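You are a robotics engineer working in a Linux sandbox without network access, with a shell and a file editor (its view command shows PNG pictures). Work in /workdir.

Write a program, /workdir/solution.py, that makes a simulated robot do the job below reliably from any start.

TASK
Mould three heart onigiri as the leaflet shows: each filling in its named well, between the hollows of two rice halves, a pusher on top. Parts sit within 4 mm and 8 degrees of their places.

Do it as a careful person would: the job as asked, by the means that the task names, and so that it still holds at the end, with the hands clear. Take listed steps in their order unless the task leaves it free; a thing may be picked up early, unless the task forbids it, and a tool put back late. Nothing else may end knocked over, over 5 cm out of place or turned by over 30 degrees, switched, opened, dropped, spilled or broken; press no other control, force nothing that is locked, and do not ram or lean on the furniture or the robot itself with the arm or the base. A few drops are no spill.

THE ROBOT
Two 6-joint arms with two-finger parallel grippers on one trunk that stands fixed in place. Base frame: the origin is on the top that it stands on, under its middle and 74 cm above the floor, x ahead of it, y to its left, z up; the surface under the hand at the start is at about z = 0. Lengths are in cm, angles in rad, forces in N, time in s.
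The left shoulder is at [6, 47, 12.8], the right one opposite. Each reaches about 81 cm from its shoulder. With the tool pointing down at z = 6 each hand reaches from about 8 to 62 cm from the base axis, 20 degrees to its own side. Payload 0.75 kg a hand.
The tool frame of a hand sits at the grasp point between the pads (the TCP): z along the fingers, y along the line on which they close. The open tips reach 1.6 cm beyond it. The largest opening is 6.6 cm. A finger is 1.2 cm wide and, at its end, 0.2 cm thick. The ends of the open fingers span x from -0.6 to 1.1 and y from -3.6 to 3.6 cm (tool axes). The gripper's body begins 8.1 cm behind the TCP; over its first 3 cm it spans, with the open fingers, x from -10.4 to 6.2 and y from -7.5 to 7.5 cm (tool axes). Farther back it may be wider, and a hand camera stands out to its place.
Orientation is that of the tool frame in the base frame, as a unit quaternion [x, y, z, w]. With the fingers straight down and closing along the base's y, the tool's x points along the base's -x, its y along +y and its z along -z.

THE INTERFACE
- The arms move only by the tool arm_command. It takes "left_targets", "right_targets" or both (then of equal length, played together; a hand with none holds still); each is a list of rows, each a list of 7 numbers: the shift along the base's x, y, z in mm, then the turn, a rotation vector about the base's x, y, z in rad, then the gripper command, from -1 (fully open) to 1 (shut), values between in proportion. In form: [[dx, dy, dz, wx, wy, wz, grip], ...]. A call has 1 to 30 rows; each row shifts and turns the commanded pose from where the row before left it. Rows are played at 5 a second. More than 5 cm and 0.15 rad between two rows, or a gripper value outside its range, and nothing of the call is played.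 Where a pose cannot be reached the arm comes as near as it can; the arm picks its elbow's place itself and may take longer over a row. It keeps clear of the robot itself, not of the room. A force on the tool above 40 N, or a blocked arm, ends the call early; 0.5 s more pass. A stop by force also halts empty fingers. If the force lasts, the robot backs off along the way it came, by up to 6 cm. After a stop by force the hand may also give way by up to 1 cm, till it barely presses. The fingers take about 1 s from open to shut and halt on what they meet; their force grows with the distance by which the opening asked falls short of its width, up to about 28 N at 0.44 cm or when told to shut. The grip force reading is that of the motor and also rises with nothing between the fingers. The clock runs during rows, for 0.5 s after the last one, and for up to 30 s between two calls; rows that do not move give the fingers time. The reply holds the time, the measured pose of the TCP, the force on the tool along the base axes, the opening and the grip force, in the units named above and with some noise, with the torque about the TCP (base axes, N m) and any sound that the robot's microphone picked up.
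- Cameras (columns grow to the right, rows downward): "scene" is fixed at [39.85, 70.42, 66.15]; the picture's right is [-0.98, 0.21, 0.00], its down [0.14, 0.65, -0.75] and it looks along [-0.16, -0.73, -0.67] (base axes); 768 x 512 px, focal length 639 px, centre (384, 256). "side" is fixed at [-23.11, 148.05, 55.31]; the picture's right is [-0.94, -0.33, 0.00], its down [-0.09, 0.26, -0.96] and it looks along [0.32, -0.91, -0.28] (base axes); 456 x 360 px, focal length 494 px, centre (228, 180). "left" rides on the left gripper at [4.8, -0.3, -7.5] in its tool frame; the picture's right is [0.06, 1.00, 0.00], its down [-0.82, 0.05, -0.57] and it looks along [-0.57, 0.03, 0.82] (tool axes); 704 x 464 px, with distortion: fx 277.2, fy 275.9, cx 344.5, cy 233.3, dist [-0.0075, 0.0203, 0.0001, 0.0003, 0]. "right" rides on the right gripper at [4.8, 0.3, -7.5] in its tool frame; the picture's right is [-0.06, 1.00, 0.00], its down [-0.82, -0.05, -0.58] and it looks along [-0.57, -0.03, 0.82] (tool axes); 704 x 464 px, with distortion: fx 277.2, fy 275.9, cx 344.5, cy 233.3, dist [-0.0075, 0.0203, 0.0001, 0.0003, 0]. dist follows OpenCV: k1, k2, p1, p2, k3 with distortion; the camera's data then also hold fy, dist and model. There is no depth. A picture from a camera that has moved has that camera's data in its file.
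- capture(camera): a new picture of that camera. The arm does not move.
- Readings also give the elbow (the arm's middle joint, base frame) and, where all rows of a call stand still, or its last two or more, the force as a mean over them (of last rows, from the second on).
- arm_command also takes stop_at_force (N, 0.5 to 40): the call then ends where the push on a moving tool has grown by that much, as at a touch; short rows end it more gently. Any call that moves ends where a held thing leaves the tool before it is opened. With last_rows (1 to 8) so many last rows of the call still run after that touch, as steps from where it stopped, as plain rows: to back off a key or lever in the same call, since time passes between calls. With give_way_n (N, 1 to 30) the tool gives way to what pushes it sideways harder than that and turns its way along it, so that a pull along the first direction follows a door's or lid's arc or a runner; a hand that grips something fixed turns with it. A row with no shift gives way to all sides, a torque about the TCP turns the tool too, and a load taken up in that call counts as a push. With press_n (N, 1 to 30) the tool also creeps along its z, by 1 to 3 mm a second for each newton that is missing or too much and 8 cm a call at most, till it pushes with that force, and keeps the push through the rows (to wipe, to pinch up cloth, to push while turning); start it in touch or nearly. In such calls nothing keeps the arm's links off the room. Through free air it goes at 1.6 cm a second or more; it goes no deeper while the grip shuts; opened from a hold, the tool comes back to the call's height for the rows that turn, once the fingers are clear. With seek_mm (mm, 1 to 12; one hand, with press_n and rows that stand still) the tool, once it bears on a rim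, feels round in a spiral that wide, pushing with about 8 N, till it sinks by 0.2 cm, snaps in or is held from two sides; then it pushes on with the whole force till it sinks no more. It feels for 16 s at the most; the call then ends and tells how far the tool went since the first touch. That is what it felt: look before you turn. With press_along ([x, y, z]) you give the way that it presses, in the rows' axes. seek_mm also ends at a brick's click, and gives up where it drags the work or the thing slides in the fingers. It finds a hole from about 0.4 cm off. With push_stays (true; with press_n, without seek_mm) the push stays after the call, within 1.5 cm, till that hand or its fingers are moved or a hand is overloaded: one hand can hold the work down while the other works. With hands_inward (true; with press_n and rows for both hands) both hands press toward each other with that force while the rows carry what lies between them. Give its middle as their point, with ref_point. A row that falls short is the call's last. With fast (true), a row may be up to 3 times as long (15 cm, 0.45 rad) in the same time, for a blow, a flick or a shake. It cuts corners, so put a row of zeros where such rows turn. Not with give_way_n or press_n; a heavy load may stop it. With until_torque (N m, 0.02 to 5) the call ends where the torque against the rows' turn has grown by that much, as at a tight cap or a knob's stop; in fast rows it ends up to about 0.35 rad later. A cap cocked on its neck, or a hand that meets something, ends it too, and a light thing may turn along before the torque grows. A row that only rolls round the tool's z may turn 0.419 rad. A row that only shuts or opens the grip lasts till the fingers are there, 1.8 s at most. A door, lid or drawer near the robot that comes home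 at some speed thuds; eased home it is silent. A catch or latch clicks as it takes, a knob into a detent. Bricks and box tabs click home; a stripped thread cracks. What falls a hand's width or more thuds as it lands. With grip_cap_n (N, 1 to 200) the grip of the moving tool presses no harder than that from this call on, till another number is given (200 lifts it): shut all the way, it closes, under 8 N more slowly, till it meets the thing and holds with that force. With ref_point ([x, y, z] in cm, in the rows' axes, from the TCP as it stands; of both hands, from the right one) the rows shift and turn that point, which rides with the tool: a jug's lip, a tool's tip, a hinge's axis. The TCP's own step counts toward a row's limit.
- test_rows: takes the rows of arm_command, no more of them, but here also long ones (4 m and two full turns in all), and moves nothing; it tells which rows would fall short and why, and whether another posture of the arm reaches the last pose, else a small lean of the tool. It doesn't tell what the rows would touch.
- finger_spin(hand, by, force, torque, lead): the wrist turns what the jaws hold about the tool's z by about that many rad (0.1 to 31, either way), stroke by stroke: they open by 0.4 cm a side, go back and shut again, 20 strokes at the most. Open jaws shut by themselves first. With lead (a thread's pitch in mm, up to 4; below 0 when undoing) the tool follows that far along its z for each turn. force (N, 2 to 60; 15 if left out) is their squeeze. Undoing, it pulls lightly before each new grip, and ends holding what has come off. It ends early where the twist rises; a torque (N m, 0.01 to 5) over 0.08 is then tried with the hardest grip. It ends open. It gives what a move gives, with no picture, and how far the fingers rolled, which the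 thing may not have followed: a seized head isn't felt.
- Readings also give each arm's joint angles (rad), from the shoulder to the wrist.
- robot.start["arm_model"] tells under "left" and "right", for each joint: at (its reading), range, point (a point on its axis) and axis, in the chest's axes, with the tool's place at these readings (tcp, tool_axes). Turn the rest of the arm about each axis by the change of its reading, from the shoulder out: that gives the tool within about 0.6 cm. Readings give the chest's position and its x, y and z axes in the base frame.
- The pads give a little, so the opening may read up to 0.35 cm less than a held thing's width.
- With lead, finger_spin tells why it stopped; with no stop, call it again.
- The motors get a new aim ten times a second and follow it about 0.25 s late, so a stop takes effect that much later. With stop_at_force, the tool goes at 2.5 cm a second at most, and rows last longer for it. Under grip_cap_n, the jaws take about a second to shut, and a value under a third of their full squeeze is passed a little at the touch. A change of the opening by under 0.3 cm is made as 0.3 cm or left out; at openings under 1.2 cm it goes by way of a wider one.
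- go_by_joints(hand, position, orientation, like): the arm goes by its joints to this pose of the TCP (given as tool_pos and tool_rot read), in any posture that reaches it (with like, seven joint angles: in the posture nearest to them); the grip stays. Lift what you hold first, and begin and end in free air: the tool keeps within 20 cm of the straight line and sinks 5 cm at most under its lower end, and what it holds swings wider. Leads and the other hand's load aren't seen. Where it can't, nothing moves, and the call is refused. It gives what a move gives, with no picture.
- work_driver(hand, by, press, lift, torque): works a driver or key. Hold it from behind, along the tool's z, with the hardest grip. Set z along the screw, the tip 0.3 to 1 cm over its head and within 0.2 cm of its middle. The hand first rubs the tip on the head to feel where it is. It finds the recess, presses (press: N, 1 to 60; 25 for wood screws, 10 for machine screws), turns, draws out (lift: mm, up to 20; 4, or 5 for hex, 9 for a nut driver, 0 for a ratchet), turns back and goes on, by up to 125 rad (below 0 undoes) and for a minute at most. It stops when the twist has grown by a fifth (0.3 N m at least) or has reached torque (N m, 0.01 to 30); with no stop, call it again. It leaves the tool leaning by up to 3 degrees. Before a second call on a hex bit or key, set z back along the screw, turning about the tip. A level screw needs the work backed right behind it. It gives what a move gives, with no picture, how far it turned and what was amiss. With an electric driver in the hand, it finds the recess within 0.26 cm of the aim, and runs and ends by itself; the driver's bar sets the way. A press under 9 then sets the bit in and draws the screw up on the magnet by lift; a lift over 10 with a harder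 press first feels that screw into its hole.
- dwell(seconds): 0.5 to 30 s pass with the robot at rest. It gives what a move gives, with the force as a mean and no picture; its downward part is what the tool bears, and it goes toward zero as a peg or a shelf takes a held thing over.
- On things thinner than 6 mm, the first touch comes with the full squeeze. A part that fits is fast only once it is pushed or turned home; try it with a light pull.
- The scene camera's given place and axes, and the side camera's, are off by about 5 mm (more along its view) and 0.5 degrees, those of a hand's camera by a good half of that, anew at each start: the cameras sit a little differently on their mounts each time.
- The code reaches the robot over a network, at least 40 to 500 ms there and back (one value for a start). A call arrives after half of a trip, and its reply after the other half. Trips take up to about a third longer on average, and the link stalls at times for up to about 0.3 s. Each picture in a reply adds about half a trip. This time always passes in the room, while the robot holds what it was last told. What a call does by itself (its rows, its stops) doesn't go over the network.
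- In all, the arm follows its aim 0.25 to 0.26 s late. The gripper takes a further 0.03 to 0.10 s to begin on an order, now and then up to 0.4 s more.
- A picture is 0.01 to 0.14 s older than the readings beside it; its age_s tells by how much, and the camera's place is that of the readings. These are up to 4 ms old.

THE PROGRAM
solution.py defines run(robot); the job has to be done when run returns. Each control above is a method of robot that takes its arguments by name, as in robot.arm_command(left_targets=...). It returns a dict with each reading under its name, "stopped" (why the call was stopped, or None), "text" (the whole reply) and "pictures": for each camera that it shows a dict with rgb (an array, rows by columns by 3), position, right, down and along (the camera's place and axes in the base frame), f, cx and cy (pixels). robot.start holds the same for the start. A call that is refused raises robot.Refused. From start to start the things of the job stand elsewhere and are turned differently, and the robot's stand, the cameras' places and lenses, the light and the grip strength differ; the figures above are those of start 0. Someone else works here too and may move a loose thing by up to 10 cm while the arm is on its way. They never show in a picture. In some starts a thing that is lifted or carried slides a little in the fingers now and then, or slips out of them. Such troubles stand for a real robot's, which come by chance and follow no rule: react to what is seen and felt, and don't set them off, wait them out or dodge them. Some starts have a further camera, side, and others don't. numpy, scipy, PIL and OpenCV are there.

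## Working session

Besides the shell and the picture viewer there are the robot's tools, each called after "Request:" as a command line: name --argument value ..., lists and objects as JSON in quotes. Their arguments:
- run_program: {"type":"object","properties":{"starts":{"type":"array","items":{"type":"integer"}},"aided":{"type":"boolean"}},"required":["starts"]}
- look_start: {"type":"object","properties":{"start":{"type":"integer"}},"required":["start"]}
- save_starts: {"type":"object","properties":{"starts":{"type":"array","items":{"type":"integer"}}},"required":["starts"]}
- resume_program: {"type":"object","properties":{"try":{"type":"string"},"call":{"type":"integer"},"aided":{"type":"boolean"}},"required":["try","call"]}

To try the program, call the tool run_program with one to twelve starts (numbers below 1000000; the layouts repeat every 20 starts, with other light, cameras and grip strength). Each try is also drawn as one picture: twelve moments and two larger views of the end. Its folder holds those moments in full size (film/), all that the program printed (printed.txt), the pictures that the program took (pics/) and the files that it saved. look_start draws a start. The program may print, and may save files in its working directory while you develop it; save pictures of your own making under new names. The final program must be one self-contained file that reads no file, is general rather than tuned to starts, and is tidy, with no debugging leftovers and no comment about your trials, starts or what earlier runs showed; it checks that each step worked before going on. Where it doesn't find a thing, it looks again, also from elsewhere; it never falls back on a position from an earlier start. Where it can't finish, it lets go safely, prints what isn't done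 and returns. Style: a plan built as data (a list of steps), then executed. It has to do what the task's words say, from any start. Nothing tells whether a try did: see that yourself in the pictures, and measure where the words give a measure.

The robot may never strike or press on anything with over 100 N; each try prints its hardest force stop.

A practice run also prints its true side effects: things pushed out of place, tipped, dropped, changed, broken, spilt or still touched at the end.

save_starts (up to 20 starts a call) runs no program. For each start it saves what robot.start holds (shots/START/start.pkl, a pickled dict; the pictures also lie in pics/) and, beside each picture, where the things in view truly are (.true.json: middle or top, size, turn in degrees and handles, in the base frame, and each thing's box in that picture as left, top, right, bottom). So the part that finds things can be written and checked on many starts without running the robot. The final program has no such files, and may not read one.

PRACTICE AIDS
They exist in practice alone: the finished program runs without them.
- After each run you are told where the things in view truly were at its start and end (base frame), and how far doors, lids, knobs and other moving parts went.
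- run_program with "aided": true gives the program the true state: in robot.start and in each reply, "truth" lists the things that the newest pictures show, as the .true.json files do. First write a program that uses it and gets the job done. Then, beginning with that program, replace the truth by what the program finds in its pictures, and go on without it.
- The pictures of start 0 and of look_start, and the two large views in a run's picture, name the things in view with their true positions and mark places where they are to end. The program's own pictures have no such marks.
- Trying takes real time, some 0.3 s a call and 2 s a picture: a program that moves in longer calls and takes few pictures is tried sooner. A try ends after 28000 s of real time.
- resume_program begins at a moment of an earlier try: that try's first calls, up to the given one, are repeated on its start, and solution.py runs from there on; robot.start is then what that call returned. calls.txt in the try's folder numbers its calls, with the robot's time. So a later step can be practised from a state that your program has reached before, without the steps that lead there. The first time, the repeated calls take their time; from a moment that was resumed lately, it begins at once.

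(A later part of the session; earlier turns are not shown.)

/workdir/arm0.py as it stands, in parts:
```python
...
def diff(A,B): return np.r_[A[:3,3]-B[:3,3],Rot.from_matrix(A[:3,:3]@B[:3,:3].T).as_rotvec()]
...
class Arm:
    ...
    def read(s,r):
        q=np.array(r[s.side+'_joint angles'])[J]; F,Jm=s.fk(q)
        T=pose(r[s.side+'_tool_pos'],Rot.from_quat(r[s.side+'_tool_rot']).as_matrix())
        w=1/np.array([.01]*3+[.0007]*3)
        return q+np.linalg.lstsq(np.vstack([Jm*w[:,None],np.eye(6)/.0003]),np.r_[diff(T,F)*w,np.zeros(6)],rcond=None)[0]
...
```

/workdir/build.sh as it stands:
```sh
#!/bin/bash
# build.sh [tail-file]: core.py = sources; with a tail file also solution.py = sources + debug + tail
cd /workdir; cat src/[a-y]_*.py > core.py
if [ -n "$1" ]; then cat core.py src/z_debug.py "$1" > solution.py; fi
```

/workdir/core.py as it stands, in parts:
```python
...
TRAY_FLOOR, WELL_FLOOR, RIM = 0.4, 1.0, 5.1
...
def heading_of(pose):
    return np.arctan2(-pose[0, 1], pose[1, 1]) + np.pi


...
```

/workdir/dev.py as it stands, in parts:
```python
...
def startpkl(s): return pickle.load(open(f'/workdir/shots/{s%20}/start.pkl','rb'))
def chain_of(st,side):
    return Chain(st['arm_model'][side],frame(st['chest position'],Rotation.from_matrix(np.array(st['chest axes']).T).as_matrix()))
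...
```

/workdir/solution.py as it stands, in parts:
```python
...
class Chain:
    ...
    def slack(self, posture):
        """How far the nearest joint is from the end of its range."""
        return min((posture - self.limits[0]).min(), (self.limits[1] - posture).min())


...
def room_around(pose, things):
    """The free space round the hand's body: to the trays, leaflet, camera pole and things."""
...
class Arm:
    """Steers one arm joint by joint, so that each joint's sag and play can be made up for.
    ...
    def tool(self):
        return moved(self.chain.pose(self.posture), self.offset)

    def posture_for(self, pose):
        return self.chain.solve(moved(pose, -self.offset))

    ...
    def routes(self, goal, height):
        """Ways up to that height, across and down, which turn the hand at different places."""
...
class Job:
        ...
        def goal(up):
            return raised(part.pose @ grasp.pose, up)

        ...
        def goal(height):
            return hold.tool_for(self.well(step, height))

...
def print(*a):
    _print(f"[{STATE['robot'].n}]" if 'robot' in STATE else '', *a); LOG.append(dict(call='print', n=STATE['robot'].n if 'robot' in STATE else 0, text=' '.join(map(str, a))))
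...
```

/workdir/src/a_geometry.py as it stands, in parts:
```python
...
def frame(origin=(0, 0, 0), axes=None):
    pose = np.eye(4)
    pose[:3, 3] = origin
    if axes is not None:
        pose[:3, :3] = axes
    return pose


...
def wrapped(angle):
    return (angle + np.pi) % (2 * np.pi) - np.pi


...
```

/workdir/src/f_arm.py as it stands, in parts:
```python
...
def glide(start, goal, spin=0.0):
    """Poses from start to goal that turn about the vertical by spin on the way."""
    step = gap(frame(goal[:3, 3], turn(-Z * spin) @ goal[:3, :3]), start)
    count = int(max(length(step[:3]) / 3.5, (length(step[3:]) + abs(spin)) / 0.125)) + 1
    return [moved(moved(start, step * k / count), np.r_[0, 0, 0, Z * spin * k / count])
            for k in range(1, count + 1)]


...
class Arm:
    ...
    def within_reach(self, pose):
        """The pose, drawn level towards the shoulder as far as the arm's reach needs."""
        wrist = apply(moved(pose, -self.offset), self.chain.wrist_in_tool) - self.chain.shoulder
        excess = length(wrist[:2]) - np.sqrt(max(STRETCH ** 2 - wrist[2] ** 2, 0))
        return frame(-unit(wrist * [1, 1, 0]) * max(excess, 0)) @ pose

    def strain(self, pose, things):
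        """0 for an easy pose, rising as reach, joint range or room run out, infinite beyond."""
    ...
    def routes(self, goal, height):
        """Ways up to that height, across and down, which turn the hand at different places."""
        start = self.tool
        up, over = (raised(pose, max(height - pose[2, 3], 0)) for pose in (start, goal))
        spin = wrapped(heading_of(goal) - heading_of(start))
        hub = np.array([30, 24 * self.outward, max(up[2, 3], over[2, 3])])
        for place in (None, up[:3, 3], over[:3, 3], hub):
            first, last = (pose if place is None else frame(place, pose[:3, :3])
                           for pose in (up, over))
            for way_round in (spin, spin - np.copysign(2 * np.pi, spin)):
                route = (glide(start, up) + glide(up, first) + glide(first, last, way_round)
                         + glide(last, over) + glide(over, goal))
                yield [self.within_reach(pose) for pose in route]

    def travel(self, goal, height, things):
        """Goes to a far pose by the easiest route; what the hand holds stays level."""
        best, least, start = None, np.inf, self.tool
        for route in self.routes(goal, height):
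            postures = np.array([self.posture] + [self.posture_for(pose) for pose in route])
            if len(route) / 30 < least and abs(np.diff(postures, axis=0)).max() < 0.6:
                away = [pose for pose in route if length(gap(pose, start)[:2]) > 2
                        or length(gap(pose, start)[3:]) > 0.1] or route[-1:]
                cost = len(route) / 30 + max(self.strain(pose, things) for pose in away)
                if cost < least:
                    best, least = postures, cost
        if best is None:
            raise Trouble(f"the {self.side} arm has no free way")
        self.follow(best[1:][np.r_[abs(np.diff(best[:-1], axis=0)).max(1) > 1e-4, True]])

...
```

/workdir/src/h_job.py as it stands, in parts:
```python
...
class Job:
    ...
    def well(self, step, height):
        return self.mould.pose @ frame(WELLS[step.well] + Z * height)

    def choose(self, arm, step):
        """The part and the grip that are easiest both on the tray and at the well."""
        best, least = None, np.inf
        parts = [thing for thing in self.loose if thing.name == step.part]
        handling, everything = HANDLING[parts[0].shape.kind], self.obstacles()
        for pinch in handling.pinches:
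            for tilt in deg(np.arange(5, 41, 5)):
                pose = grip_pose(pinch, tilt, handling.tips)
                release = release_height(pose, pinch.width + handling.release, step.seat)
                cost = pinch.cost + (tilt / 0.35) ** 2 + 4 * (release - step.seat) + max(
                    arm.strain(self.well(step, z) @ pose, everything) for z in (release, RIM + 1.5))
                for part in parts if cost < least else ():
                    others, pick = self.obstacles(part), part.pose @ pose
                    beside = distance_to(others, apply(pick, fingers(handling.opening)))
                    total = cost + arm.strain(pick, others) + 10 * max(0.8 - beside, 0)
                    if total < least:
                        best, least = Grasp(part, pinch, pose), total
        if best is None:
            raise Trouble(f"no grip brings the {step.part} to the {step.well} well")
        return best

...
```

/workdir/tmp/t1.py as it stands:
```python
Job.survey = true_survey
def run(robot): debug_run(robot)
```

```bash
cd /workdir && cat > /tmp/dbg.py <<'EOF'
import sys; sys.path.insert(0,'/workdir')
import solution as S, numpy as np
old=S.Arm.travel
def travel(self,goal,height,things):
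    try: return old(self,goal,height,things)
    except S.Trouble:
        print('from',self.tool[:3,3],self.posture,'to',goal[:3,3],self.posture_for(goal),'h',height)
        for route in self.routes(goal,height):
            P=np.array([self.posture]+[self.posture_for(p) for p in route])
            print(len(route),'step',abs(np.diff(P,axis=0)).max(0),'slack %.2f q5 %.2f room %.2f'%(min(self.chain.slack(q) for q in P),P[:,4].min(),min(S.room_around(p,things) for p in route)))
        raise
S.Arm.travel=travel
sys.argv=['x','5','7','9']
exec(open('/workdir/tmp/fake.py').read())
EOF
python3 /tmp/dbg.py
```

```text
from [41.53 31.41  5.57] [0.38 0.07 2.14 0.11 0.59 2.87] to [27.34 -8.85 12.27] [ 1.26  0.69  0.92 -0.18  1.23 -2.61] h 9.76545194947628
18 step [0.1  0.11 0.2  0.04 0.09 6.18] slack -0.06 q5 0.59 room 8.59
54 step [0.05 0.05 0.09 0.09 0.07 6.11] slack -0.08 q5 0.59 room 8.59
19 step [0.1  0.11 0.21 0.06 0.1  6.18] slack -0.05 q5 0.59 room 8.59
66 step [0.1  0.11 0.21 0.08 0.1  6.18] slack -0.05 q5 0.59 room 3.63
19 step [0.1  0.12 0.23 0.05 0.11 6.15] slack -0.07 q5 0.59 room 8.23
66 step [0.1  0.12 0.23 0.05 0.11 6.15] slack -0.07 q5 0.59 room 7.15
19 step [0.12 0.13 0.23 0.06 0.1  6.15] slack -0.08 q5 0.59 room 8.46
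66 step [0.12 0.13 0.23 0.07 0.1  6.15] slack -0.08 q5 0.59 room 8.46
5 -132/ 5/4.4  -48/10/4.4    0/25/4.4 -180/10/3.7   45/ 5/3.4  -90/15/2.9 -132/ 5/4.4  -48/10/4.4 Trouble('the left arm has no free way') rows 414 10s
from [41.12 31.22  5.57] [0.37 0.07 2.15 0.17 0.6  2.74] to [35.51 -1.78 12.27] [ 1.06  0.55  1.17 -0.1   1.09 -2.84] h 9.76822915300644
15 step [0.1  0.09 0.16 0.04 0.07 6.2 ] slack -0.07 q5 0.60 room 8.57
55 step [0.05 0.04 0.06 0.09 0.07 6.11] slack -0.05 q5 0.60 room 6.76
16 step [0.1  0.09 0.16 0.05 0.07 6.2 ] slack -0.08 q5 0.60 room 8.57
64 step [0.1  0.09 0.16 0.08 0.07 6.2 ] slack -0.08 q5 0.60 room 3.91
16 step [0.1  0.1  0.17 0.05 0.08 6.17] slack -0.08 q5 0.60 room 8.57
64 step [0.1  0.1  0.17 0.05 0.08 6.17] slack -0.08 q5 0.60 room 8.57
17 step [0.12 0.12 0.19 0.06 0.08 6.2 ] slack -0.06 q5 0.60 room 8.57
65 step [0.12 0.12 0.19 0.07 0.08 6.2 ] slack -0.06 q5 0.60 room 8.57
7  -48/ 5/4.4   48/20/4.4    0/30/4.4  135/15/3.5   45/ 5/3.4  -90/15/2.9  -48/ 5/4.4 Trouble('the left arm has no free way') rows 487 9s
from [ 42.16 -32.47   7.07] [0.31 0.05 2.1  0.22 0.67 2.59] to [31.74  5.28 13.77] [ 1.16  0.61  1.02 -0.15  1.2  -2.7 ] h 11.267226838259619
17 step [0.1  0.1  0.18 0.04 0.08 6.19] slack -0.04 q5 0.67 room 8.07
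55 step [0.05 0.04 0.07 0.08 0.07 6.11] slack -0.04 q5 0.67 room 8.07
17 step [0.1  0.1  0.18 0.04 0.08 6.18] slack -0.07 q5 0.67 room 8.07
66 step [0.1  0.1  0.18 0.07 0.08 6.18] slack -0.07 q5 0.67 room 3.34
17 step [0.1  0.1  0.18 0.04 0.08 6.18] slack -0.05 q5 0.67 room 8.07
66 step [0.1  0.1  0.18 0.05 0.08 6.18] slack -0.07 q5 0.67 room 8.07
18 step [0.11 0.12 0.21 0.05 0.09 6.15] slack -0.07 q5 0.67 room 8.07
67 step [0.11 0.12 0.21 0.07 0.09 6.15] slack -0.07 q5 0.67 room 8.07
9 -132/ 5/4.4  -48/20/4.4    0/30/4.4  165/15/3.7  165/10/3.5  -90/15/2.9 -132/ 5/4.4   48/15/4.4    0/30/4.4 Trouble('the right arm has no free way') rows 530 11s
```

```bash
cd /workdir && python3 - <<'EOF'
p='src/f_arm.py'; s=open(p).read()
old=s[s.index("        spin = wrapped(heading_of(goal)"):s.index("    def travel(self, goal, height")]
new='''        by_joints = ((self.posture_for(over) - self.posture) * self.chain.axes[:, 2])[[0, 5]].sum()
        spin = by_joints + wrapped(heading_of(goal) - heading_of(start) - by_joints)
        hub = np.array([30, 24 * self.outward, max(up[2, 3], over[2, 3])])
        for place in (None, up[:3, 3], over[:3, 3], hub):
            first, last = (pose if place is None else frame(place, pose[:3, :3])
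                           for pose in (up, over))
            route = (glide(start, up) + glide(up, first) + glide(first, last, spin)
                     + glide(last, over) + glide(over, goal))
            yield [self.within_reach(pose) for pose in route]

'''
s=s.replace(old,new); open(p,'w').write(s)
p='src/h_job.py'; s=open(p).read()
s=s.replace('''                    total = cost + arm.strain(pick, others) + 10 * max(0.8 - beside, 0)
''','''                    roll = arm.posture_for(pick)[5] - arm.posture_for(self.well(step, RIM) @ pose)[5]
                    total = cost + arm.strain(pick, others) + 10 * max(0.8 - beside, 0) + abs(roll) / 3
''')
open(p,'w').write(s)
EOF
./build.sh tmp/t1.py; (python3 tmp/fake.py 0 1 2 3 4 5 6 7 8 9 > tmp/f1.txt &  python3 tmp/fake.py 10 11 12 13 14 15 16 17 18 19 > tmp/f2.txt; wait); cat tmp/f1.txt tmp/f2.txt; python3 -c "
from dev import *
print(chain_of(startpkl(0),'left').axes,chain_of(startpkl(0),'right').axes)"
```

```text
0  132/ 5/4.4  -48/15/4.4   48/25/4.4  165/10/3.5   45/ 5/3.4  -90/15/2.9  132/ 5/4.4  -48/15/4.4  -48/30/4.4  105/15/4.3   60/ 5/4.3  -15/ 5/4.3 rows 720 9s
1  132/10/4.4  132/10/4.4  132/10/4.4 -105/25/3.0  165/10/3.5  -90/15/2.9  132/10/4.4  132/10/4.4  132/10/4.4 -135/25/4.3 -120/10/4.3    0/ 5/4.3 rows 640 8s
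2  -48/ 5/4.4    0/15/4.4    0/30/4.4  165/15/3.7   45/ 5/3.4  -90/15/2.9  -48/ 5/4.4   48/15/4.4    0/30/4.4  120/20/4.3  165/ 5/4.3    0/ 5/4.3 rows 689 9s
3  132/ 5/4.4  -48/15/4.4    0/25/4.4 -180/15/3.8   45/ 5/3.4  -90/15/2.9  132/ 5/4.4   48/15/4.4    0/25/4.4 -180/20/4.3 -180/ 5/4.3    0/ 5/4.3 rows 733 9s
4 -132/15/4.4 -132/ 5/4.4 -132/ 5/4.4  -90/20/2.8  -90/ 5/3.4   45/15/3.5 -132/15/4.4 -132/ 5/4.4  -48/ 5/4.4 -135/ 5/4.3  -60/ 5/4.3  -15/20/4.3 rows 726 10s
5 -132/ 5/4.4  -48/10/4.4    0/25/4.4 -180/10/3.7   45/ 5/3.4  -90/15/2.9  132/ 5/4.4  -48/10/4.4    0/25/4.4 -180/15/4.3   45/ 5/4.3   60/ 5/4.3 rows 637 9s
6  132/ 5/4.4   48/10/4.4    0/25/4.4 -180/15/3.8   45/ 5/3.4  -90/15/2.9 -132/ 5/4.4  -48/10/4.4    0/25/4.4 -180/15/4.3   60/ 5/4.3  -30/ 5/4.3 rows 630 9s
7  -48/ 5/4.4   48/20/4.4    0/30/4.4  135/15/3.5   45/ 5/3.4  -90/15/2.9  -48/ 5/4.4    0/20/4.4    0/30/4.4 -180/20/4.3 -180/ 5/4.3  -15/ 5/4.3 rows 667 8s
8 -180/30/4.4 -180/20/4.4 -132/ 5/4.4  -90/20/2.8   45/ 5/3.4  -90/20/2.8 -180/30/4.4 -180/20/4.4   48/15/4.4  -90/ 5/4.3    0/ 5/4.3    0/ 5/4.3 rows 745 8s
9  132/ 5/4.4  -48/20/4.4    0/30/4.4  165/15/3.7  165/10/3.5  -90/15/2.9  132/ 5/4.4  -48/20/4.4    0/30/4.4  165/20/4.3   90/10/4.3  -15/ 5/4.3 rows 625 7s
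10 -132/ 5/4.4 -132/ 5/4.4 -132/15/4.4  -90/15/2.9   15/10/3.5   15/20/3.7 -132/ 5/4.4 -132/ 5/4.4  -48/10/4.4 -165/ 5/4.3   15/10/4.3   15/20/4.3 rows 720 9s
11  132/ 5/4.4   48/ 5/4.4    0/25/4.4 -180/15/3.8   45/ 5/3.4  -90/15/2.9  132/ 5/4.4  -48/10/4.4   48/20/4.4 -180/20/4.3 -165/ 5/4.3  -15/ 5/4.3 rows 711 8s
12  132/ 5/4.4  -48/10/4.4  -48/15/4.4   45/15/3.5   30/15/3.4   30/20/3.4  132/ 5/4.4  -48/10/4.4  -48/25/4.4  120/15/4.3   60/15/4.3   60/15/4.3 rows 684 8s
13  132/20/4.4  132/10/4.4  132/ 5/4.4  -90/15/2.9  -90/ 5/3.4  -90/20/2.8  132/20/4.4  132/10/4.4  132/ 5/4.4 -150/10/4.3  -30/ 5/4.3    0/ 5/4.3 rows 681 9s
14  -48/ 5/4.4    0/15/4.4    0/30/4.4  165/10/3.5   45/ 5/3.4  -90/20/2.8  132/ 5/4.4    0/15/4.4    0/30/4.4  165/15/4.3   75/ 5/4.3  -30/ 5/4.3 rows 637 9s
15  132/ 5/4.4  -48/10/4.4    0/25/4.4  165/10/3.5   45/ 5/3.4  -90/15/2.9  132/ 5/4.4  -48/10/4.4   48/20/4.4 -180/15/4.3   75/ 5/4.3  -15/ 5/4.3 rows 706 9s
16   48/10/4.4    0/25/4.4    0/35/4.4  165/10/3.5   45/ 5/3.4  -90/15/2.9  -48/15/4.4    0/25/4.4    0/35/4.4  165/15/4.3   75/ 5/4.3  -15/ 5/4.3 rows 700 8s
17  -48/ 5/4.4    0/20/4.4    0/30/4.4  165/20/3.7  165/10/3.5  -90/10/3.1  -48/ 5/4.4    0/20/4.4    0/30/4.4  165/25/4.3  105/10/4.3   15/ 5/4.3 rows 573 8s
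18  -48/ 5/4.4    0/15/4.4    0/30/4.4 -180/15/3.8   45/ 5/3.4  -90/15/2.9  -48/ 5/4.4   48/15/4.4    0/30/4.4  120/20/4.3   90/ 5/4.3  -15/ 5/4.3 rows 630 6s
19  -48/ 5/4.4    0/15/4.4    0/30/4.4  165/20/3.7  165/10/3.5  -90/10/3.1  132/ 5/4.4    0/15/4.4    0/30/4.4  165/30/4.3 -180/15/4.3   60/ 5/4.3 rows 590 8s
[[ 0.    0.   -1.  ]
 [ 0.87  0.49  0.  ]
 [ 0.87  0.49  0.  ]
 [-0.47  0.83 -0.29]
 [ 0.87  0.49 -0.  ]
 [ 0.01 -0.01  1.  ]] [[ 0.    0.    1.  ]
 [-0.77  0.64  0.  ]
 [-0.77  0.64  0.  ]
 [ 0.64  0.77  0.01]
 [-0.77  0.64  0.  ]
 [-0.01 -0.01 -1.  ]]
```

Request:
run_program --starts '[0,1,2,4,8,16]' --aided true

```text
start 0: the program ran to its end; ended at 577 s after 465 calls; force stops 0; side effects: none; picture: runs/006_start0/film.png
truly, at the start (base frame, cm): triple heart mould middle [28.9, -2.5, 2.6], turned -70.0 degrees; rice heart half middle [25.5, 20.7, 1.2], turned -90.0 degrees; rice heart half middle [26.2, 30.3, 1.2], turned 81.0 degrees; plum filling middle [35.4, -22.7, 1.2], turned -90.0 degrees; heart pusher middle [27.1, -32.5, 2.2], turned -96.0 degrees; rice heart half middle [33.8, 20.1, 1.2], turned -99.0 degrees; rice heart half middle [34.5, 29.6, 1.2], turned 88.0 degrees; salmon filling middle [42.4, -22.7, 1.2], turned -90.0 degrees; heart pusher middle [35.4, -32.5, 2.2], turned -87.0 degrees; rice heart half middle [42.1, 19.5, 1.2], turned -92.0 degrees; rice heart half middle [42.8, 29.0, 1.2], turned 90.0 degrees; kelp filling middle [28.4, -22.7, 1.2], turned -90.0 degrees; heart pusher middle [43.7, -32.5, 2.2], turned -83.0 degrees; teal filling tray middle [35.4, -28.5, 0.7], turned -90.0 degrees; black rice tray middle [34.2, 24.9, 0.7], turned -94.0 degrees; onigiri leaflet middle [60.6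, -1.5, 13.3], turned -91.0 degrees
truly, at the end (base frame, cm): triple heart mould middle [28.8, -2.5, 2.6], turned -70.0 degrees; rice heart half middle [27.0, 4.6, 1.8], turned -70.0 degrees; rice heart half middle [26.9, 4.6, 3.4], turned 109.0 degrees; heart pusher middle [27.0, 4.6, 6.0], turned -70.0 degrees; rice heart half middle [29.5, -2.2, 1.8], turned -70.0 degrees; rice heart half middle [29.6, -2.3, 3.4], turned 109.0 degrees; heart pusher middle [29.5, -2.2, 6.0], turned -69.0 degrees; rice heart half middle [31.9, -9.2, 1.8], turned -70.0 degrees; rice heart half middle [31.9, -9.2, 3.4], turned 110.0 degrees; heart pusher middle [32.0, -9.3, 6.0], turned -70.0 degrees; napkin middle [31.1, 45.6, 2.3], its own corners [[32.0, 44.0, 0.1], [40.3, 47.2, 0.2], [25.2, 47.5, 5.3], [21.7, 49.9, 0.1]], 15% lying open; teal filling tray middle [35.4, -28.5, 0.7], turned -90.0 degrees; black rice tray middle [34.2, 24.9, 0.7], turned -94.0 degrees
[44] t=15 lower half>plum h132 t5 | [ 0.1  -0.01  1.8 ] yaw 0 tilt 0
[68] t=56 lower half>salmon h-48 t10 | [-0.14  0.05  1.8 ] yaw 0 tilt 0
[109] t=85 lower half>kelp h48 t25 | [-0.09  0.    1.8 ] yaw 0 tilt 0
[150]    slid [-0.19 -0.01  0.17 -0.24 -2.74 -0.13] 0.9
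[157] t=158 plum>plum h165 t10 | [ 0.26 -0.17  2.6 ] yaw -3 tilt 41
[176]    slid [-0.13 -0.    0.3   0.    7.57 -0.  ] 1.0
[182]    slid [ 0.19  0.01 -0.66  0.16 -4.4   0.04] 0.85
[193] t=200 salmon>salmon h45 t5 | [-0.39 -0.07  2.6 ] yaw -3 tilt 42
[209]    slid [ -0.16   0.02   0.39   0.21 -17.43   0.34] 0.55
[217]    slid [ 0.3  -0.   -0.57 -0.05 11.74 -0.03] 0.75
[232] t=244 kelp>kelp h270 t15 | [-0.16 -0.18  2.6 ] yaw -12 tilt 38
[262]    slid [-0.14  0.02  0.13  0.82  0.3  -0.36] 0.8
[270] t=294 upper half>plum h132 t5 | [ 0.03 -0.2   4.9 ] yaw -175 tilt 146
[302] t=333 upper half>salmon h-48 t15 | [-0.04  0.02  3.4 ] yaw 179 tilt 180
[340] t=370 upper half>kelp h48 t25 | [ 0.   -0.03  3.4 ] yaw 179 tilt 179
[386] t=430 pusher>plum h165 t15 | [0.01 0.03 6.  ] yaw 0 tilt 0
[403]    slid [ 0.55  0.02  0.85  0.13 33.95  4.54] 0.62
[413]    slid [ -0.62   0.05  -0.69  -0.71 -33.71  -0.93] 0.76
[417]    slid [ 0.01 -0.05 -0.08  0.8  -0.55 -4.71] 0.89
[426] t=478 pusher>salmon h45 t5 | [-0.04  0.02  6.  ] yaw 1 tilt 0
[446]    slid [-0.03  0.01  0.37 -0.19 -3.11  2.01] 0.97
[455]    slid [-0.12 -0.02  0.12 -0.19  1.26  0.28] 1.0
[464] t=529 pusher>kelp h345 t5 | [ 0.09 -0.06  6.  ] yaw 0 tilt 0
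[465] real 1648 sim 577

start 1: the program ran to its end; ended at 310 s after 252 calls; force stops 0; side effects: none; picture: runs/006_start1/film.png
truly, at the start (base frame, cm): triple heart mould middle [32.5, 0.9, 2.6], turned -150.0 degrees; rice heart half middle [24.9, 20.3, 1.2], turned -83.0 degrees; rice heart half middle [24.4, 29.9, 1.2], turned 88.0 degrees; plum filling middle [35.1, -23.4, 1.2], turned -93.0 degrees; heart pusher middle [26.2, -32.8, 2.2], turned -99.0 degrees; rice heart half middle [33.2, 20.8, 1.2], turned -92.0 degrees; rice heart half middle [32.7, 30.3, 1.2], turned 95.0 degrees; salmon filling middle [42.1, -23.8, 1.2], turned -93.0 degrees; heart pusher middle [34.5, -33.2, 2.2], turned -90.0 degrees; rice heart half middle [41.5, 21.2, 1.2], turned -85.0 degrees; rice heart half middle [41.0, 30.8, 1.2], turned 97.0 degrees; kelp filling middle [28.1, -23.1, 1.2], turned -93.0 degrees; heart pusher middle [42.8, -33.6, 2.2], turned -86.0 degrees; black rice tray middle [33.0, 25.6, 0.7], turned -87.0 degrees; teal filling tray middle [34.8, -29.2, 0.7], turned -93.0 degrees; onigiri leaflet middle [60.6, -5.5, 13.3], turned -89.0 degrees
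truly, at the end (base frame, cm): triple heart mould middle [32.6, 0.9, 2.6], turned -150.0 degrees; rice heart half middle [26.7, -3.5, 1.8], turned -150.0 degrees; rice heart half middle [24.4, 29.9, 1.2], turned 88.0 degrees; plum filling middle [39.4, 3.8, 2.5], turned -147.0 degrees; heart pusher middle [26.2, -32.8, 2.2], turned -99.0 degrees; rice heart half middle [32.8, 0.2, 1.8], turned -150.0 degrees; rice heart half middle [32.7, 30.3, 1.2], turned 95.0 degrees; salmon filling middle [32.9, 0.1, 2.5], turned -145.0 degrees; heart pusher middle [34.5, -33.2, 2.2], turned -90.0 degrees; rice heart half middle [39.4, 3.9, 1.8], turned -151.0 degrees; rice heart half middle [41.0, 30.8, 1.2], turned 97.0 degrees; kelp filling middle [26.5, -3.4, 2.5], turned -145.0 degrees; heart pusher middle [42.8, -33.6, 2.2], turned -86.0 degrees; napkin middle [31.2, 45.6, 2.3], its own corners [[32.0, 44.0, 0.1], [40.3, 47.2, 0.2], [25.2, 47.5, 5.3], [21.7, 49.9, 0.1]], 15% lying open; teal filling tray middle [34.8, -29.2, 0.7], turned -93.0 degrees; black rice tray middle [33.0, 25.6, 0.7], turned -87.0 degrees
[51] t=13 lower half>plum h132 t10 | [0.   0.06 1.8 ] yaw -1 tilt 0
[98] t=63 lower half>salmon h132 t10 | [ 0.18 -0.04  1.8 ] yaw 0 tilt 0
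[143] t=111 lower half>kelp h132 t10 | [-0.08  0.12  1.8 ] yaw 0 tilt 0
[185] t=176 plum>plum h255 t25 | [0.05 0.14 2.5 ] yaw 3 tilt 0
[209]    slid [-0.   -0.01 -0.19 -0.11 -0.34 -0.03] 0.95
[218] t=216 salmon>salmon h165 t10 | [0.14 0.1  2.5 ] yaw 5 tilt 0
[245]    slid [ -0.75   0.01  -0.09  -0.11 -59.74   0.52] 0.37
[245] t=261 kelp>kelp h270 t20 | [ 0.04 -0.07  3.7 ] yaw 4 tilt 1
[245] the right arm is at the end of its range
[245] the right arm has no free way
Traceback (most recent call last):
  File "solution.py", line 1140, in debug_run
    try: Job(Spy(robot)).carry_out(plan or PLAN)
         ~~~~~~~~~~~~~~~~~~~~~~~~~^^^^^^^^^^^^^^
  File "solution.py", line 1039, in carry_out
    if not self.perform(step):
           ~~~~~~~~~~~~^^^^^^
  File "solution.py", line 1023, in perform
    self.pick(arm, self.choose(arm, step))
                   ~~~~~~~~~~~^^^^^^^^^^^
  File "solution.py", line 1080, in new
    r = old(self, *a, **k); return r
  File "solution.py", line 883, in choose
    handling, everything = HANDLING[parts[0].shape.kind], self.obstacles()
                                    ~~~~~^^^
IndexError: list index out of range
[252] real 915 sim 309

start 2: the program ran to its end; ended at 642 s after 455 calls; force stops 0; side effects: none; picture: runs/006_start2/film.png
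truly, at the start (base frame, cm): triple heart mould middle [33.7, -2.8, 2.6], turned -80.0 degrees; rice heart half middle [25.7, 19.3, 1.2], turned -90.0 degrees; rice heart half middle [26.3, 28.9, 1.2], turned 81.0 degrees; plum filling middle [34.8, -24.2, 1.2], turned -97.0 degrees; heart pusher middle [25.3, -32.8, 2.2], turned -103.0 degrees; rice heart half middle [34.0, 18.8, 1.2], turned -99.0 degrees; rice heart half middle [34.6, 28.4, 1.2], turned 88.0 degrees; salmon filling middle [41.7, -25.0, 1.2], turned -97.0 degrees; heart pusher middle [33.5, -33.9, 2.2], turned -94.0 degrees; rice heart half middle [42.3, 18.3, 1.2], turned -92.0 degrees; rice heart half middle [42.9, 27.9, 1.2], turned 90.0 degrees; kelp filling middle [27.9, -23.3, 1.2], turned -97.0 degrees; heart pusher middle [41.8, -34.9, 2.2], turned -90.0 degrees; teal filling tray middle [34.1, -29.9, 0.7], turned -97.0 degrees; black rice tray middle [34.4, 23.6, 0.7], turned -94.0 degrees; onigiri leaflet middle [60.9, 0.5, 13.3], turned -92.0 degrees
truly, at the end (base frame, cm): triple heart mould middle [33.7, -2.7, 2.6], turned -80.0 degrees; rice heart half middle [33.1, 4.6, 1.8], turned -79.0 degrees; rice heart half middle [33.2, 4.6, 3.4], turned 102.0 degrees; plum filling middle [33.1, 4.6, 2.5], turned -87.0 degrees; heart pusher middle [33.1, 4.7, 6.0], turned -79.0 degrees; rice heart half middle [34.3, -2.5, 1.8], turned -80.0 degrees; rice heart half middle [35.7, -10.1, 3.4], turned 101.0 degrees; salmon filling middle [34.5, -2.7, 2.5], turned -76.0 degrees; heart pusher middle [34.4, -2.6, 6.0], turned -80.0 degrees; rice heart half middle [35.6, -9.9, 1.8], turned -81.0 degrees; rice heart half middle [34.4, -2.6, 3.4], turned 103.0 degrees; heart pusher middle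 [35.8, -9.9, 6.0], turned -79.0 degrees; napkin middle [31.2, 45.6, 2.3], its own corners [[32.0, 44.0, 0.1], [40.3, 47.2, 0.2], [25.4, 47.8, 5.2], [21.7, 49.9, 0.1]], 15% lying open; teal filling tray middle [34.1, -29.9, 0.7], turned -97.0 degrees; black rice tray middle [34.4, 23.6, 0.7], turned -94.0 degrees
[41] t=16 lower half>plum h132 t5 | [-0.   -0.05  1.8 ] yaw 0 tilt 0
[72] t=61 lower half>salmon h-48 t20 | [-0.17 -0.    1.8 ] yaw 0 tilt 0
[120] t=104 lower half>kelp h0 t30 | [ 0.03 -0.12  1.8 ] yaw -1 tilt 0
[169] t=176 plum>plum h165 t15 | [ 0.1  -0.07  2.5 ] yaw -7 tilt 0
[196]    slid [ 0.04  0.01 -0.28  0.2  -1.08  0.04] 1.0
[201] t=227 salmon>salmon h45 t5 | [0.14 0.04 2.5 ] yaw 5 tilt 5
[239] t=276 kelp>kelp h270 t15 | [ 0.24 -0.06  2.5 ] yaw 0 tilt 0
[277] t=333 upper half>plum h132 t5 | [0.11 0.03 3.4 ] yaw -178 tilt 180
[294]    slid [ 0.04  0.    0.05 -0.06 -1.43  0.36] 0.96
[312] t=378 upper half>salmon h48 t15 | [ 0.12 -0.06  3.4 ] yaw -177 tilt 180
[334]    slid [ 0.08 -0.01  0.12  0.06  3.07 -0.51] 0.92
[349] t=436 upper half>kelp h0 t30 | [ 0.24 -0.06  3.4 ] yaw -179 tilt 180
[372]    slid [0.02 0.07 0.05 0.06 0.76 4.  ] 1.0
[389] t=494 pusher>plum h165 t15 | [-0.   -0.05  6.  ] yaw 1 tilt 0
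[424] t=545 pusher>salmon h165 t5 | [ 0.02 -0.04  6.  ] yaw 0 tilt 0
[454] t=592 pusher>kelp h0 t5 | [0.07 0.07 6.  ] yaw 1 tilt 0
[455] real 1913 sim 642

start 4: the program ran to its end; ended at 297 s after 229 calls; force stops 1, the hardest at 47 N; side effects: hm lower broken; picture: runs/006_start4/film.png
truly, at the start (base frame, cm): triple heart mould middle [28.7, -2.3, 2.6], turned 42.0 degrees; rice heart half middle [25.0, 20.2, 1.2], turned -87.0 degrees; rice heart half middle [25.2, 29.8, 1.2], turned 84.0 degrees; plum filling middle [34.4, -23.4, 1.2], turned -88.0 degrees; heart pusher middle [26.5, -33.4, 2.2], turned -94.0 degrees; rice heart half middle [33.3, 20.1, 1.2], turned -96.0 degrees; rice heart half middle [33.5, 29.6, 1.2], turned 91.0 degrees; salmon filling middle [41.4, -23.1, 1.2], turned -88.0 degrees; heart pusher middle [34.7, -33.2, 2.2], turned -85.0 degrees; rice heart half middle [41.6, 19.9, 1.2], turned -89.0 degrees; rice heart half middle [41.8, 29.5, 1.2], turned 93.0 degrees; kelp filling middle [27.4, -23.6, 1.2], turned -88.0 degrees; heart pusher middle [43.0, -32.9, 2.2], turned -81.0 degrees; teal filling tray middle [34.6, -29.2, 0.7], turned -88.0 degrees; black rice tray middle [33.5, 24.9, 0.7], turned -91.0 degrees; onigiri leaflet middle [61.4, -1.4, 13.3], turned -89.0 degrees
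truly, at the end (base frame, cm): triple heart mould middle [28.8, -2.3, 2.6], turned 43.0 degrees; rice heart half middle [33.6, 3.3, 1.8], turned 43.0 degrees; rice heart half middle [25.2, 29.8, 1.2], turned 84.0 degrees; heart pusher middle [26.4, -33.5, 2.2], turned -94.0 degrees; rice heart half middle [22.8, -5.6, 2.3], turned 41.0 degrees; rice heart half middle [33.5, 29.6, 1.2], turned 91.0 degrees; salmon filling middle [41.4, -23.1, 1.2], turned -88.0 degrees; heart pusher middle [34.7, -33.2, 2.2], turned -85.0 degrees; rice heart half middle [28.3, -1.8, 1.8], turned 42.0 degrees; rice heart half middle [41.8, 29.5, 1.2], turned 93.0 degrees; kelp filling middle [27.4, -23.6, 1.2], turned -88.0 degrees; heart pusher middle [43.0, -32.9, 2.2], turned -81.0 degrees; napkin middle [31.2, 45.6, 2.3], its own corners [[32.0, 44.0, 0.1], [40.3, 47.2, 0.2], [25.2, 47.5, 5.3], [21.7, 49.9, 0.1]], 15% lying open; teal filling tray middle [34.6, -29.2, 0.7], turned -88.0 degrees; black rice tray middle [33.5, 24.9, 0.7], turned -91.0 degrees
[11] the lower half is not where it was
[52]    slid [ 0.13  0.01 -0.53  0.79 -3.64 -0.44] 0.81
[61] t=32 lower half>plum h-132 t15 | [0.41 0.71 2.8 ] yaw -9 tilt 90
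[102] t=80 lower half>salmon h-132 t5 | [ 0.12 -0.03  1.8 ] yaw -1 tilt 0
[134] t=124 lower half>kelp h180 t5 | [-0.06  0.08  1.8 ] yaw 0 tilt 0
[160]    slid [-0.3   0.    0.35  0.08 -8.6   0.09] 1.0
[166]    slid [ 0.37 -0.   -0.44  0.06  8.51  0.04] 1.0
[176]    slid [ 0.39 -0.   -0.65 -0.03  2.81 -0.01] 1.0
[177] t=177 plum>plum h270 t20 | [0.71 0.15 5.6 ] yaw 1 tilt 1
[177] the right arm stopped: stopped in row 2 (right hand): the force on the tool passed its limit at 47 N (the readings are from after the stop); the commanded pose is now the measured one
[205]    slid [0.05 0.   0.13 0.03 1.85 0.02] 0.95
[215]    slid [ 0.13  0.01 -0.42  0.08  3.96  0.04] 0.95
[219]    slid [-0.19  0.    0.11  0.02 -3.11  0.01] 0.89
[222] t=240 plum>plum h270 t20 | [-1.49  0.15  4.2 ] yaw -165 tilt 131
[222] the right arm stopped: stopped in row 6 (right hand): the held thing left the tool; the commanded pose is now the measured one
Traceback (most recent call last):
  File "solution.py", line 1140, in debug_run
    try: Job(Spy(robot)).carry_out(plan or PLAN)
         ~~~~~~~~~~~~~~~~~~~~~~~~~^^^^^^^^^^^^^^
  File "solution.py", line 1039, in carry_out
    if not self.perform(step):
           ~~~~~~~~~~~~^^^^^^
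  File "solution.py", line 1023, in perform
    self.pick(arm, self.choose(arm, step))
                   ~~~~~~~~~~~^^^^^^^^^^^
  File "solution.py", line 1080, in new
    r = old(self, *a, **k); return r
  File "solution.py", line 883, in choose
    handling, everything = HANDLING[parts[0].shape.kind], self.obstacles()
                                    ~~~~~^^^
IndexError: list index out of range
[229] real 905 sim 297

start 8: the program ran to its end; ended at 691 s after 498 calls; force stops 0; side effects: none; picture: runs/006_start8/film.png
truly, at the start (base frame, cm): triple heart mould middle [31.2, -3.5, 2.6], turned 170.0 degrees; rice heart half middle [25.9, 20.5, 1.2], turned -89.0 degrees; rice heart half middle [26.3, 30.1, 1.2], turned 82.0 degrees; plum filling middle [34.6, -24.4, 1.2], turned -89.0 degrees; heart pusher middle [26.4, -34.3, 2.2], turned -95.0 degrees; rice heart half middle [34.2, 20.1, 1.2], turned -98.0 degrees; rice heart half middle [34.6, 29.7, 1.2], turned 89.0 degrees; salmon filling middle [41.6, -24.3, 1.2], turned -89.0 degrees; heart pusher middle [34.7, -34.2, 2.2], turned -86.0 degrees; rice heart half middle [42.4, 19.7, 1.2], turned -91.0 degrees; rice heart half middle [42.9, 29.3, 1.2], turned 91.0 degrees; kelp filling middle [27.6, -24.5, 1.2], turned -89.0 degrees; heart pusher middle [43.0, -34.1, 2.2], turned -82.0 degrees; black rice tray middle [34.4, 24.9, 0.7], turned -93.0 degrees; teal filling tray middle [34.7, -30.2, 0.7], turned -89.0 degrees; onigiri leaflet middle [61.1, -3.6, 13.3], turned -90.0 degrees
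truly, at the end (base frame, cm): triple heart mould middle [31.1, -3.8, 2.6], turned 169.0 degrees; rice heart half middle [23.8, -3.3, 1.8], turned 169.0 degrees; rice heart half middle [23.8, -3.2, 3.4], turned -11.0 degrees; heart pusher middle [38.1, -6.0, 6.0], turned 170.0 degrees; rice heart half middle [31.0, -4.6, 1.8], turned 170.0 degrees; rice heart half middle [30.9, -4.7, 3.4], turned -11.0 degrees; heart pusher middle [30.9, -4.5, 6.0], turned 170.0 degrees; rice heart half middle [38.3, -6.1, 1.8], turned 168.0 degrees; rice heart half middle [38.3, -5.8, 3.4], turned -12.0 degrees; kelp filling middle [23.6, -3.2, 2.5], turned 161.0 degrees; heart pusher middle [23.7, -3.3, 6.0], turned 171.0 degrees; napkin middle [31.2, 45.6, 2.3], its own corners [[32.0, 44.0, 0.1], [40.3, 47.2, 0.2], [25.2, 47.5, 5.3], [21.7, 49.9, 0.1]], 15% lying open; teal filling tray middle [34.7, -30.2, 0.7], turned -89.0 degrees; black rice tray middle [34.4, 24.9, 0.7], turned -93.0 degrees
[11] the lower half is not where it was
[29] the left arm stopped: stopped in row 4 (left hand): the held thing left the tool; the commanded pose is now the measured one
[50]    slid [0.07 0.01 0.07 0.22 1.08 0.06] 0.8
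[67] t=78 lower half>plum h180 t30 | [-0.07  0.07  1.8 ] yaw -1 tilt 0
[105] t=117 lower half>salmon h180 t20 | [0.06 0.08 1.8 ] yaw 1 tilt 0
[137] t=163 lower half>kelp h132 t15 | [-0.02  0.05  1.8 ] yaw 0 tilt 0
[185] t=221 plum>plum h270 t20 | [0.15 0.01 2.5 ] yaw -12 tilt 0
[217] t=270 salmon>salmon h45 t5 | [0.26 0.11 2.5 ] yaw -3 tilt 0
[242]    slid [ 0.23 -0.01 -0.28 -0.13  0.   -0.1 ] 0.89
[252]    slid [ -0.22  -0.    -0.    -0.06 -11.81  -0.06] 0.56
[261] t=316 kelp>kelp h285 t20 | [0.08 0.06 2.5 ] yaw -8 tilt 0
[297] t=373 upper half>plum h180 t30 | [ 0.04 -0.14  3.4 ] yaw 179 tilt 180
[311] t=416 upper half>salmon h180 t20 | [0.24 0.12 2.5 ] yaw -3 tilt 0
[311] the left arm stopped: stopped in row 10 (left hand): the held thing left the tool; the commanded pose is now the measured one
[360] t=458 upper half>salmon h180 t20 | [0.02 0.18 3.4 ] yaw -180 tilt 180
[389] t=508 upper half>kelp h132 t15 | [-0.01  0.08  3.4 ] yaw -180 tilt 180
[435] t=553 pusher>plum h270 t5 | [0.1  0.08 6.  ] yaw 1 tilt 0
[465] t=603 pusher>salmon h15 t5 | [ 0.06 -0.02  6.  ] yaw 1 tilt 0
[481]    slid [ 0.11 -0.02 -0.52  0.83 -5.61 -1.14] 0.92
[488]    slid [-0.26 -0.    0.3   0.67 -0.19 -0.76] 1.0
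[497] t=646 pusher>kelp h0 t5 | [-0.03  0.18  6.  ] yaw 2 tilt 0
[498] real 2020 sim 691

start 16: the program ran to its end; ended at 714 s after 598 calls; force stops 0; side effects: none; picture: runs/006_start16/film.png
truly, at the start (base frame, cm): triple heart mould middle [36.4, -6.2, 2.6], turned -78.0 degrees; rice heart half middle [27.1, 14.7, 1.2], turned -86.0 degrees; rice heart half middle [27.1, 24.3, 1.2], turned 85.0 degrees; plum filling middle [32.9, -27.7, 1.2], turned -84.0 degrees; heart pusher middle [25.6, -38.2, 2.2], turned -90.0 degrees; rice heart half middle [35.4, 14.7, 1.2], turned -95.0 degrees; rice heart half middle [35.4, 24.3, 1.2], turned 92.0 degrees; salmon filling middle [39.9, -27.0, 1.2], turned -84.0 degrees; heart pusher middle [33.8, -37.4, 2.2], turned -81.0 degrees; rice heart half middle [43.7, 14.7, 1.2], turned -88.0 degrees; rice heart half middle [43.7, 24.3, 1.2], turned 94.0 degrees; kelp filling middle [25.9, -28.4, 1.2], turned -84.0 degrees; heart pusher middle [42.1, -36.6, 2.2], turned -77.0 degrees; black rice tray middle [35.4, 19.5, 0.7], turned -90.0 degrees; teal filling tray middle [33.5, -33.4, 0.7], turned -84.0 degrees; onigiri leaflet middle [61.7, -5.7, 13.3], turned -89.0 degrees
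truly, at the end (base frame, cm): triple heart mould middle [36.4, -6.2, 2.6], turned -78.0 degrees; rice heart half middle [35.7, 1.2, 1.8], turned -81.0 degrees; rice heart half middle [35.6, 1.1, 3.4], turned 102.0 degrees; heart pusher middle [35.7, 1.2, 6.0], turned -78.0 degrees; rice heart half middle [38.6, -13.1, 1.8], turned -79.0 degrees; rice heart half middle [38.6, -13.3, 3.4], turned 103.0 degrees; salmon filling middle [37.1, -6.1, 2.5], turned -71.0 degrees; heart pusher middle [37.1, -6.1, 6.0], turned -79.0 degrees; rice heart half middle [37.2, -6.1, 1.8], turned -80.0 degrees; rice heart half middle [37.3, -6.1, 3.4], turned 102.0 degrees; kelp filling middle [38.6, -13.2, 2.5], turned 111.0 degrees; heart pusher middle [38.5, -13.2, 6.0], turned -78.0 degrees; napkin middle [31.3, 40.7, 2.1], its own corners [[32.0, 39.0, 0.1], [40.3, 42.2, 0.2], [25.6, 43.4, 4.4], [21.7, 44.9, 0.1]], 16% lying open; teal filling tray middle [33.6, -33.6, 0.7], turned -84.0 degrees; black rice tray middle [35.4, 19.5, 0.7], turned -90.0 degrees
[54] t=15 lower half>plum h48 t10 | [0.01 0.11 1.8 ] yaw -3 tilt 0
[95] t=64 lower half>salmon h0 t25 | [0.07 0.06 1.8 ] yaw -2 tilt 0
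[137] t=110 lower half>kelp h0 t35 | [-0.18 -0.03  1.8 ] yaw -1 tilt 0
[182] t=167 plum>plum h165 t10 | [0.01 0.11 2.5 ] yaw -2 tilt 0
[214]    slid [ 0.03  0.01 -0.24  0.14 -1.04  0.03] 1.0
[223] t=203 salmon>salmon h45 t5 | [ 0.05 -0.04  2.5 ] yaw 7 tilt 0
[239]    slid [ -0.2    0.01   0.37   0.22 -24.66   0.36] 0.55
[241]    slid [-0.16 -0.    0.01  0.04 -9.4  -0.01] 0.7
[241] t=252 kelp>kelp h270 t15 | [ 0.87 -0.86  7.8 ] yaw 1 tilt 25
[241] the right arm is at the end of its range
[269]    slid [ -0.14   0.01   0.29   0.05 -23.01   0.04] 0.6
[275]    slid [ 0.97  0.    0.36  0.05 -4.36  0.14] 0.75
[275] t=296 kelp>kelp h270 t15 | [-0.1   0.36  7.  ] yaw 0 tilt 76
[275] the right arm is at the end of its range
[300]    slid [ -0.27   0.01   0.27   0.21 -27.22   0.37] 0.5
[302] t=341 kelp>kelp h270 t15 | [ 0.92 -1.59  8.  ] yaw 1 tilt 118
[302] the right arm is at the end of its range
[325] the fingers did not get the kelp
[348]    slid [ -0.05   0.     0.24   0.03 -16.22   0.05] 0.52
[370] t=425 kelp>kelp h270 t15 | [-0.22 -0.22  2.6 ] yaw -175 tilt 161
[403] t=476 upper half>plum h-48 t10 | [ 0.08 -0.01  3.4 ] yaw -180 tilt 180
[439] t=506 upper half>salmon h0 t25 | [0.09 0.16 3.4 ] yaw -180 tilt 180
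[485] t=539 upper half>kelp h0 t35 | [ 0.01 -0.07  3.4 ] yaw -179 tilt 180
[522] t=590 pusher>plum h165 t15 | [0.01 0.11 6.  ] yaw 0 tilt 0
[559] t=628 pusher>salmon h75 t5 | [-0.05 -0.02  6.  ] yaw -1 tilt 0
[597] t=672 pusher>kelp h345 t5 | [-0.11 -0.15  6.  ] yaw 0 tilt 0
[598] real 2119 sim 714
```

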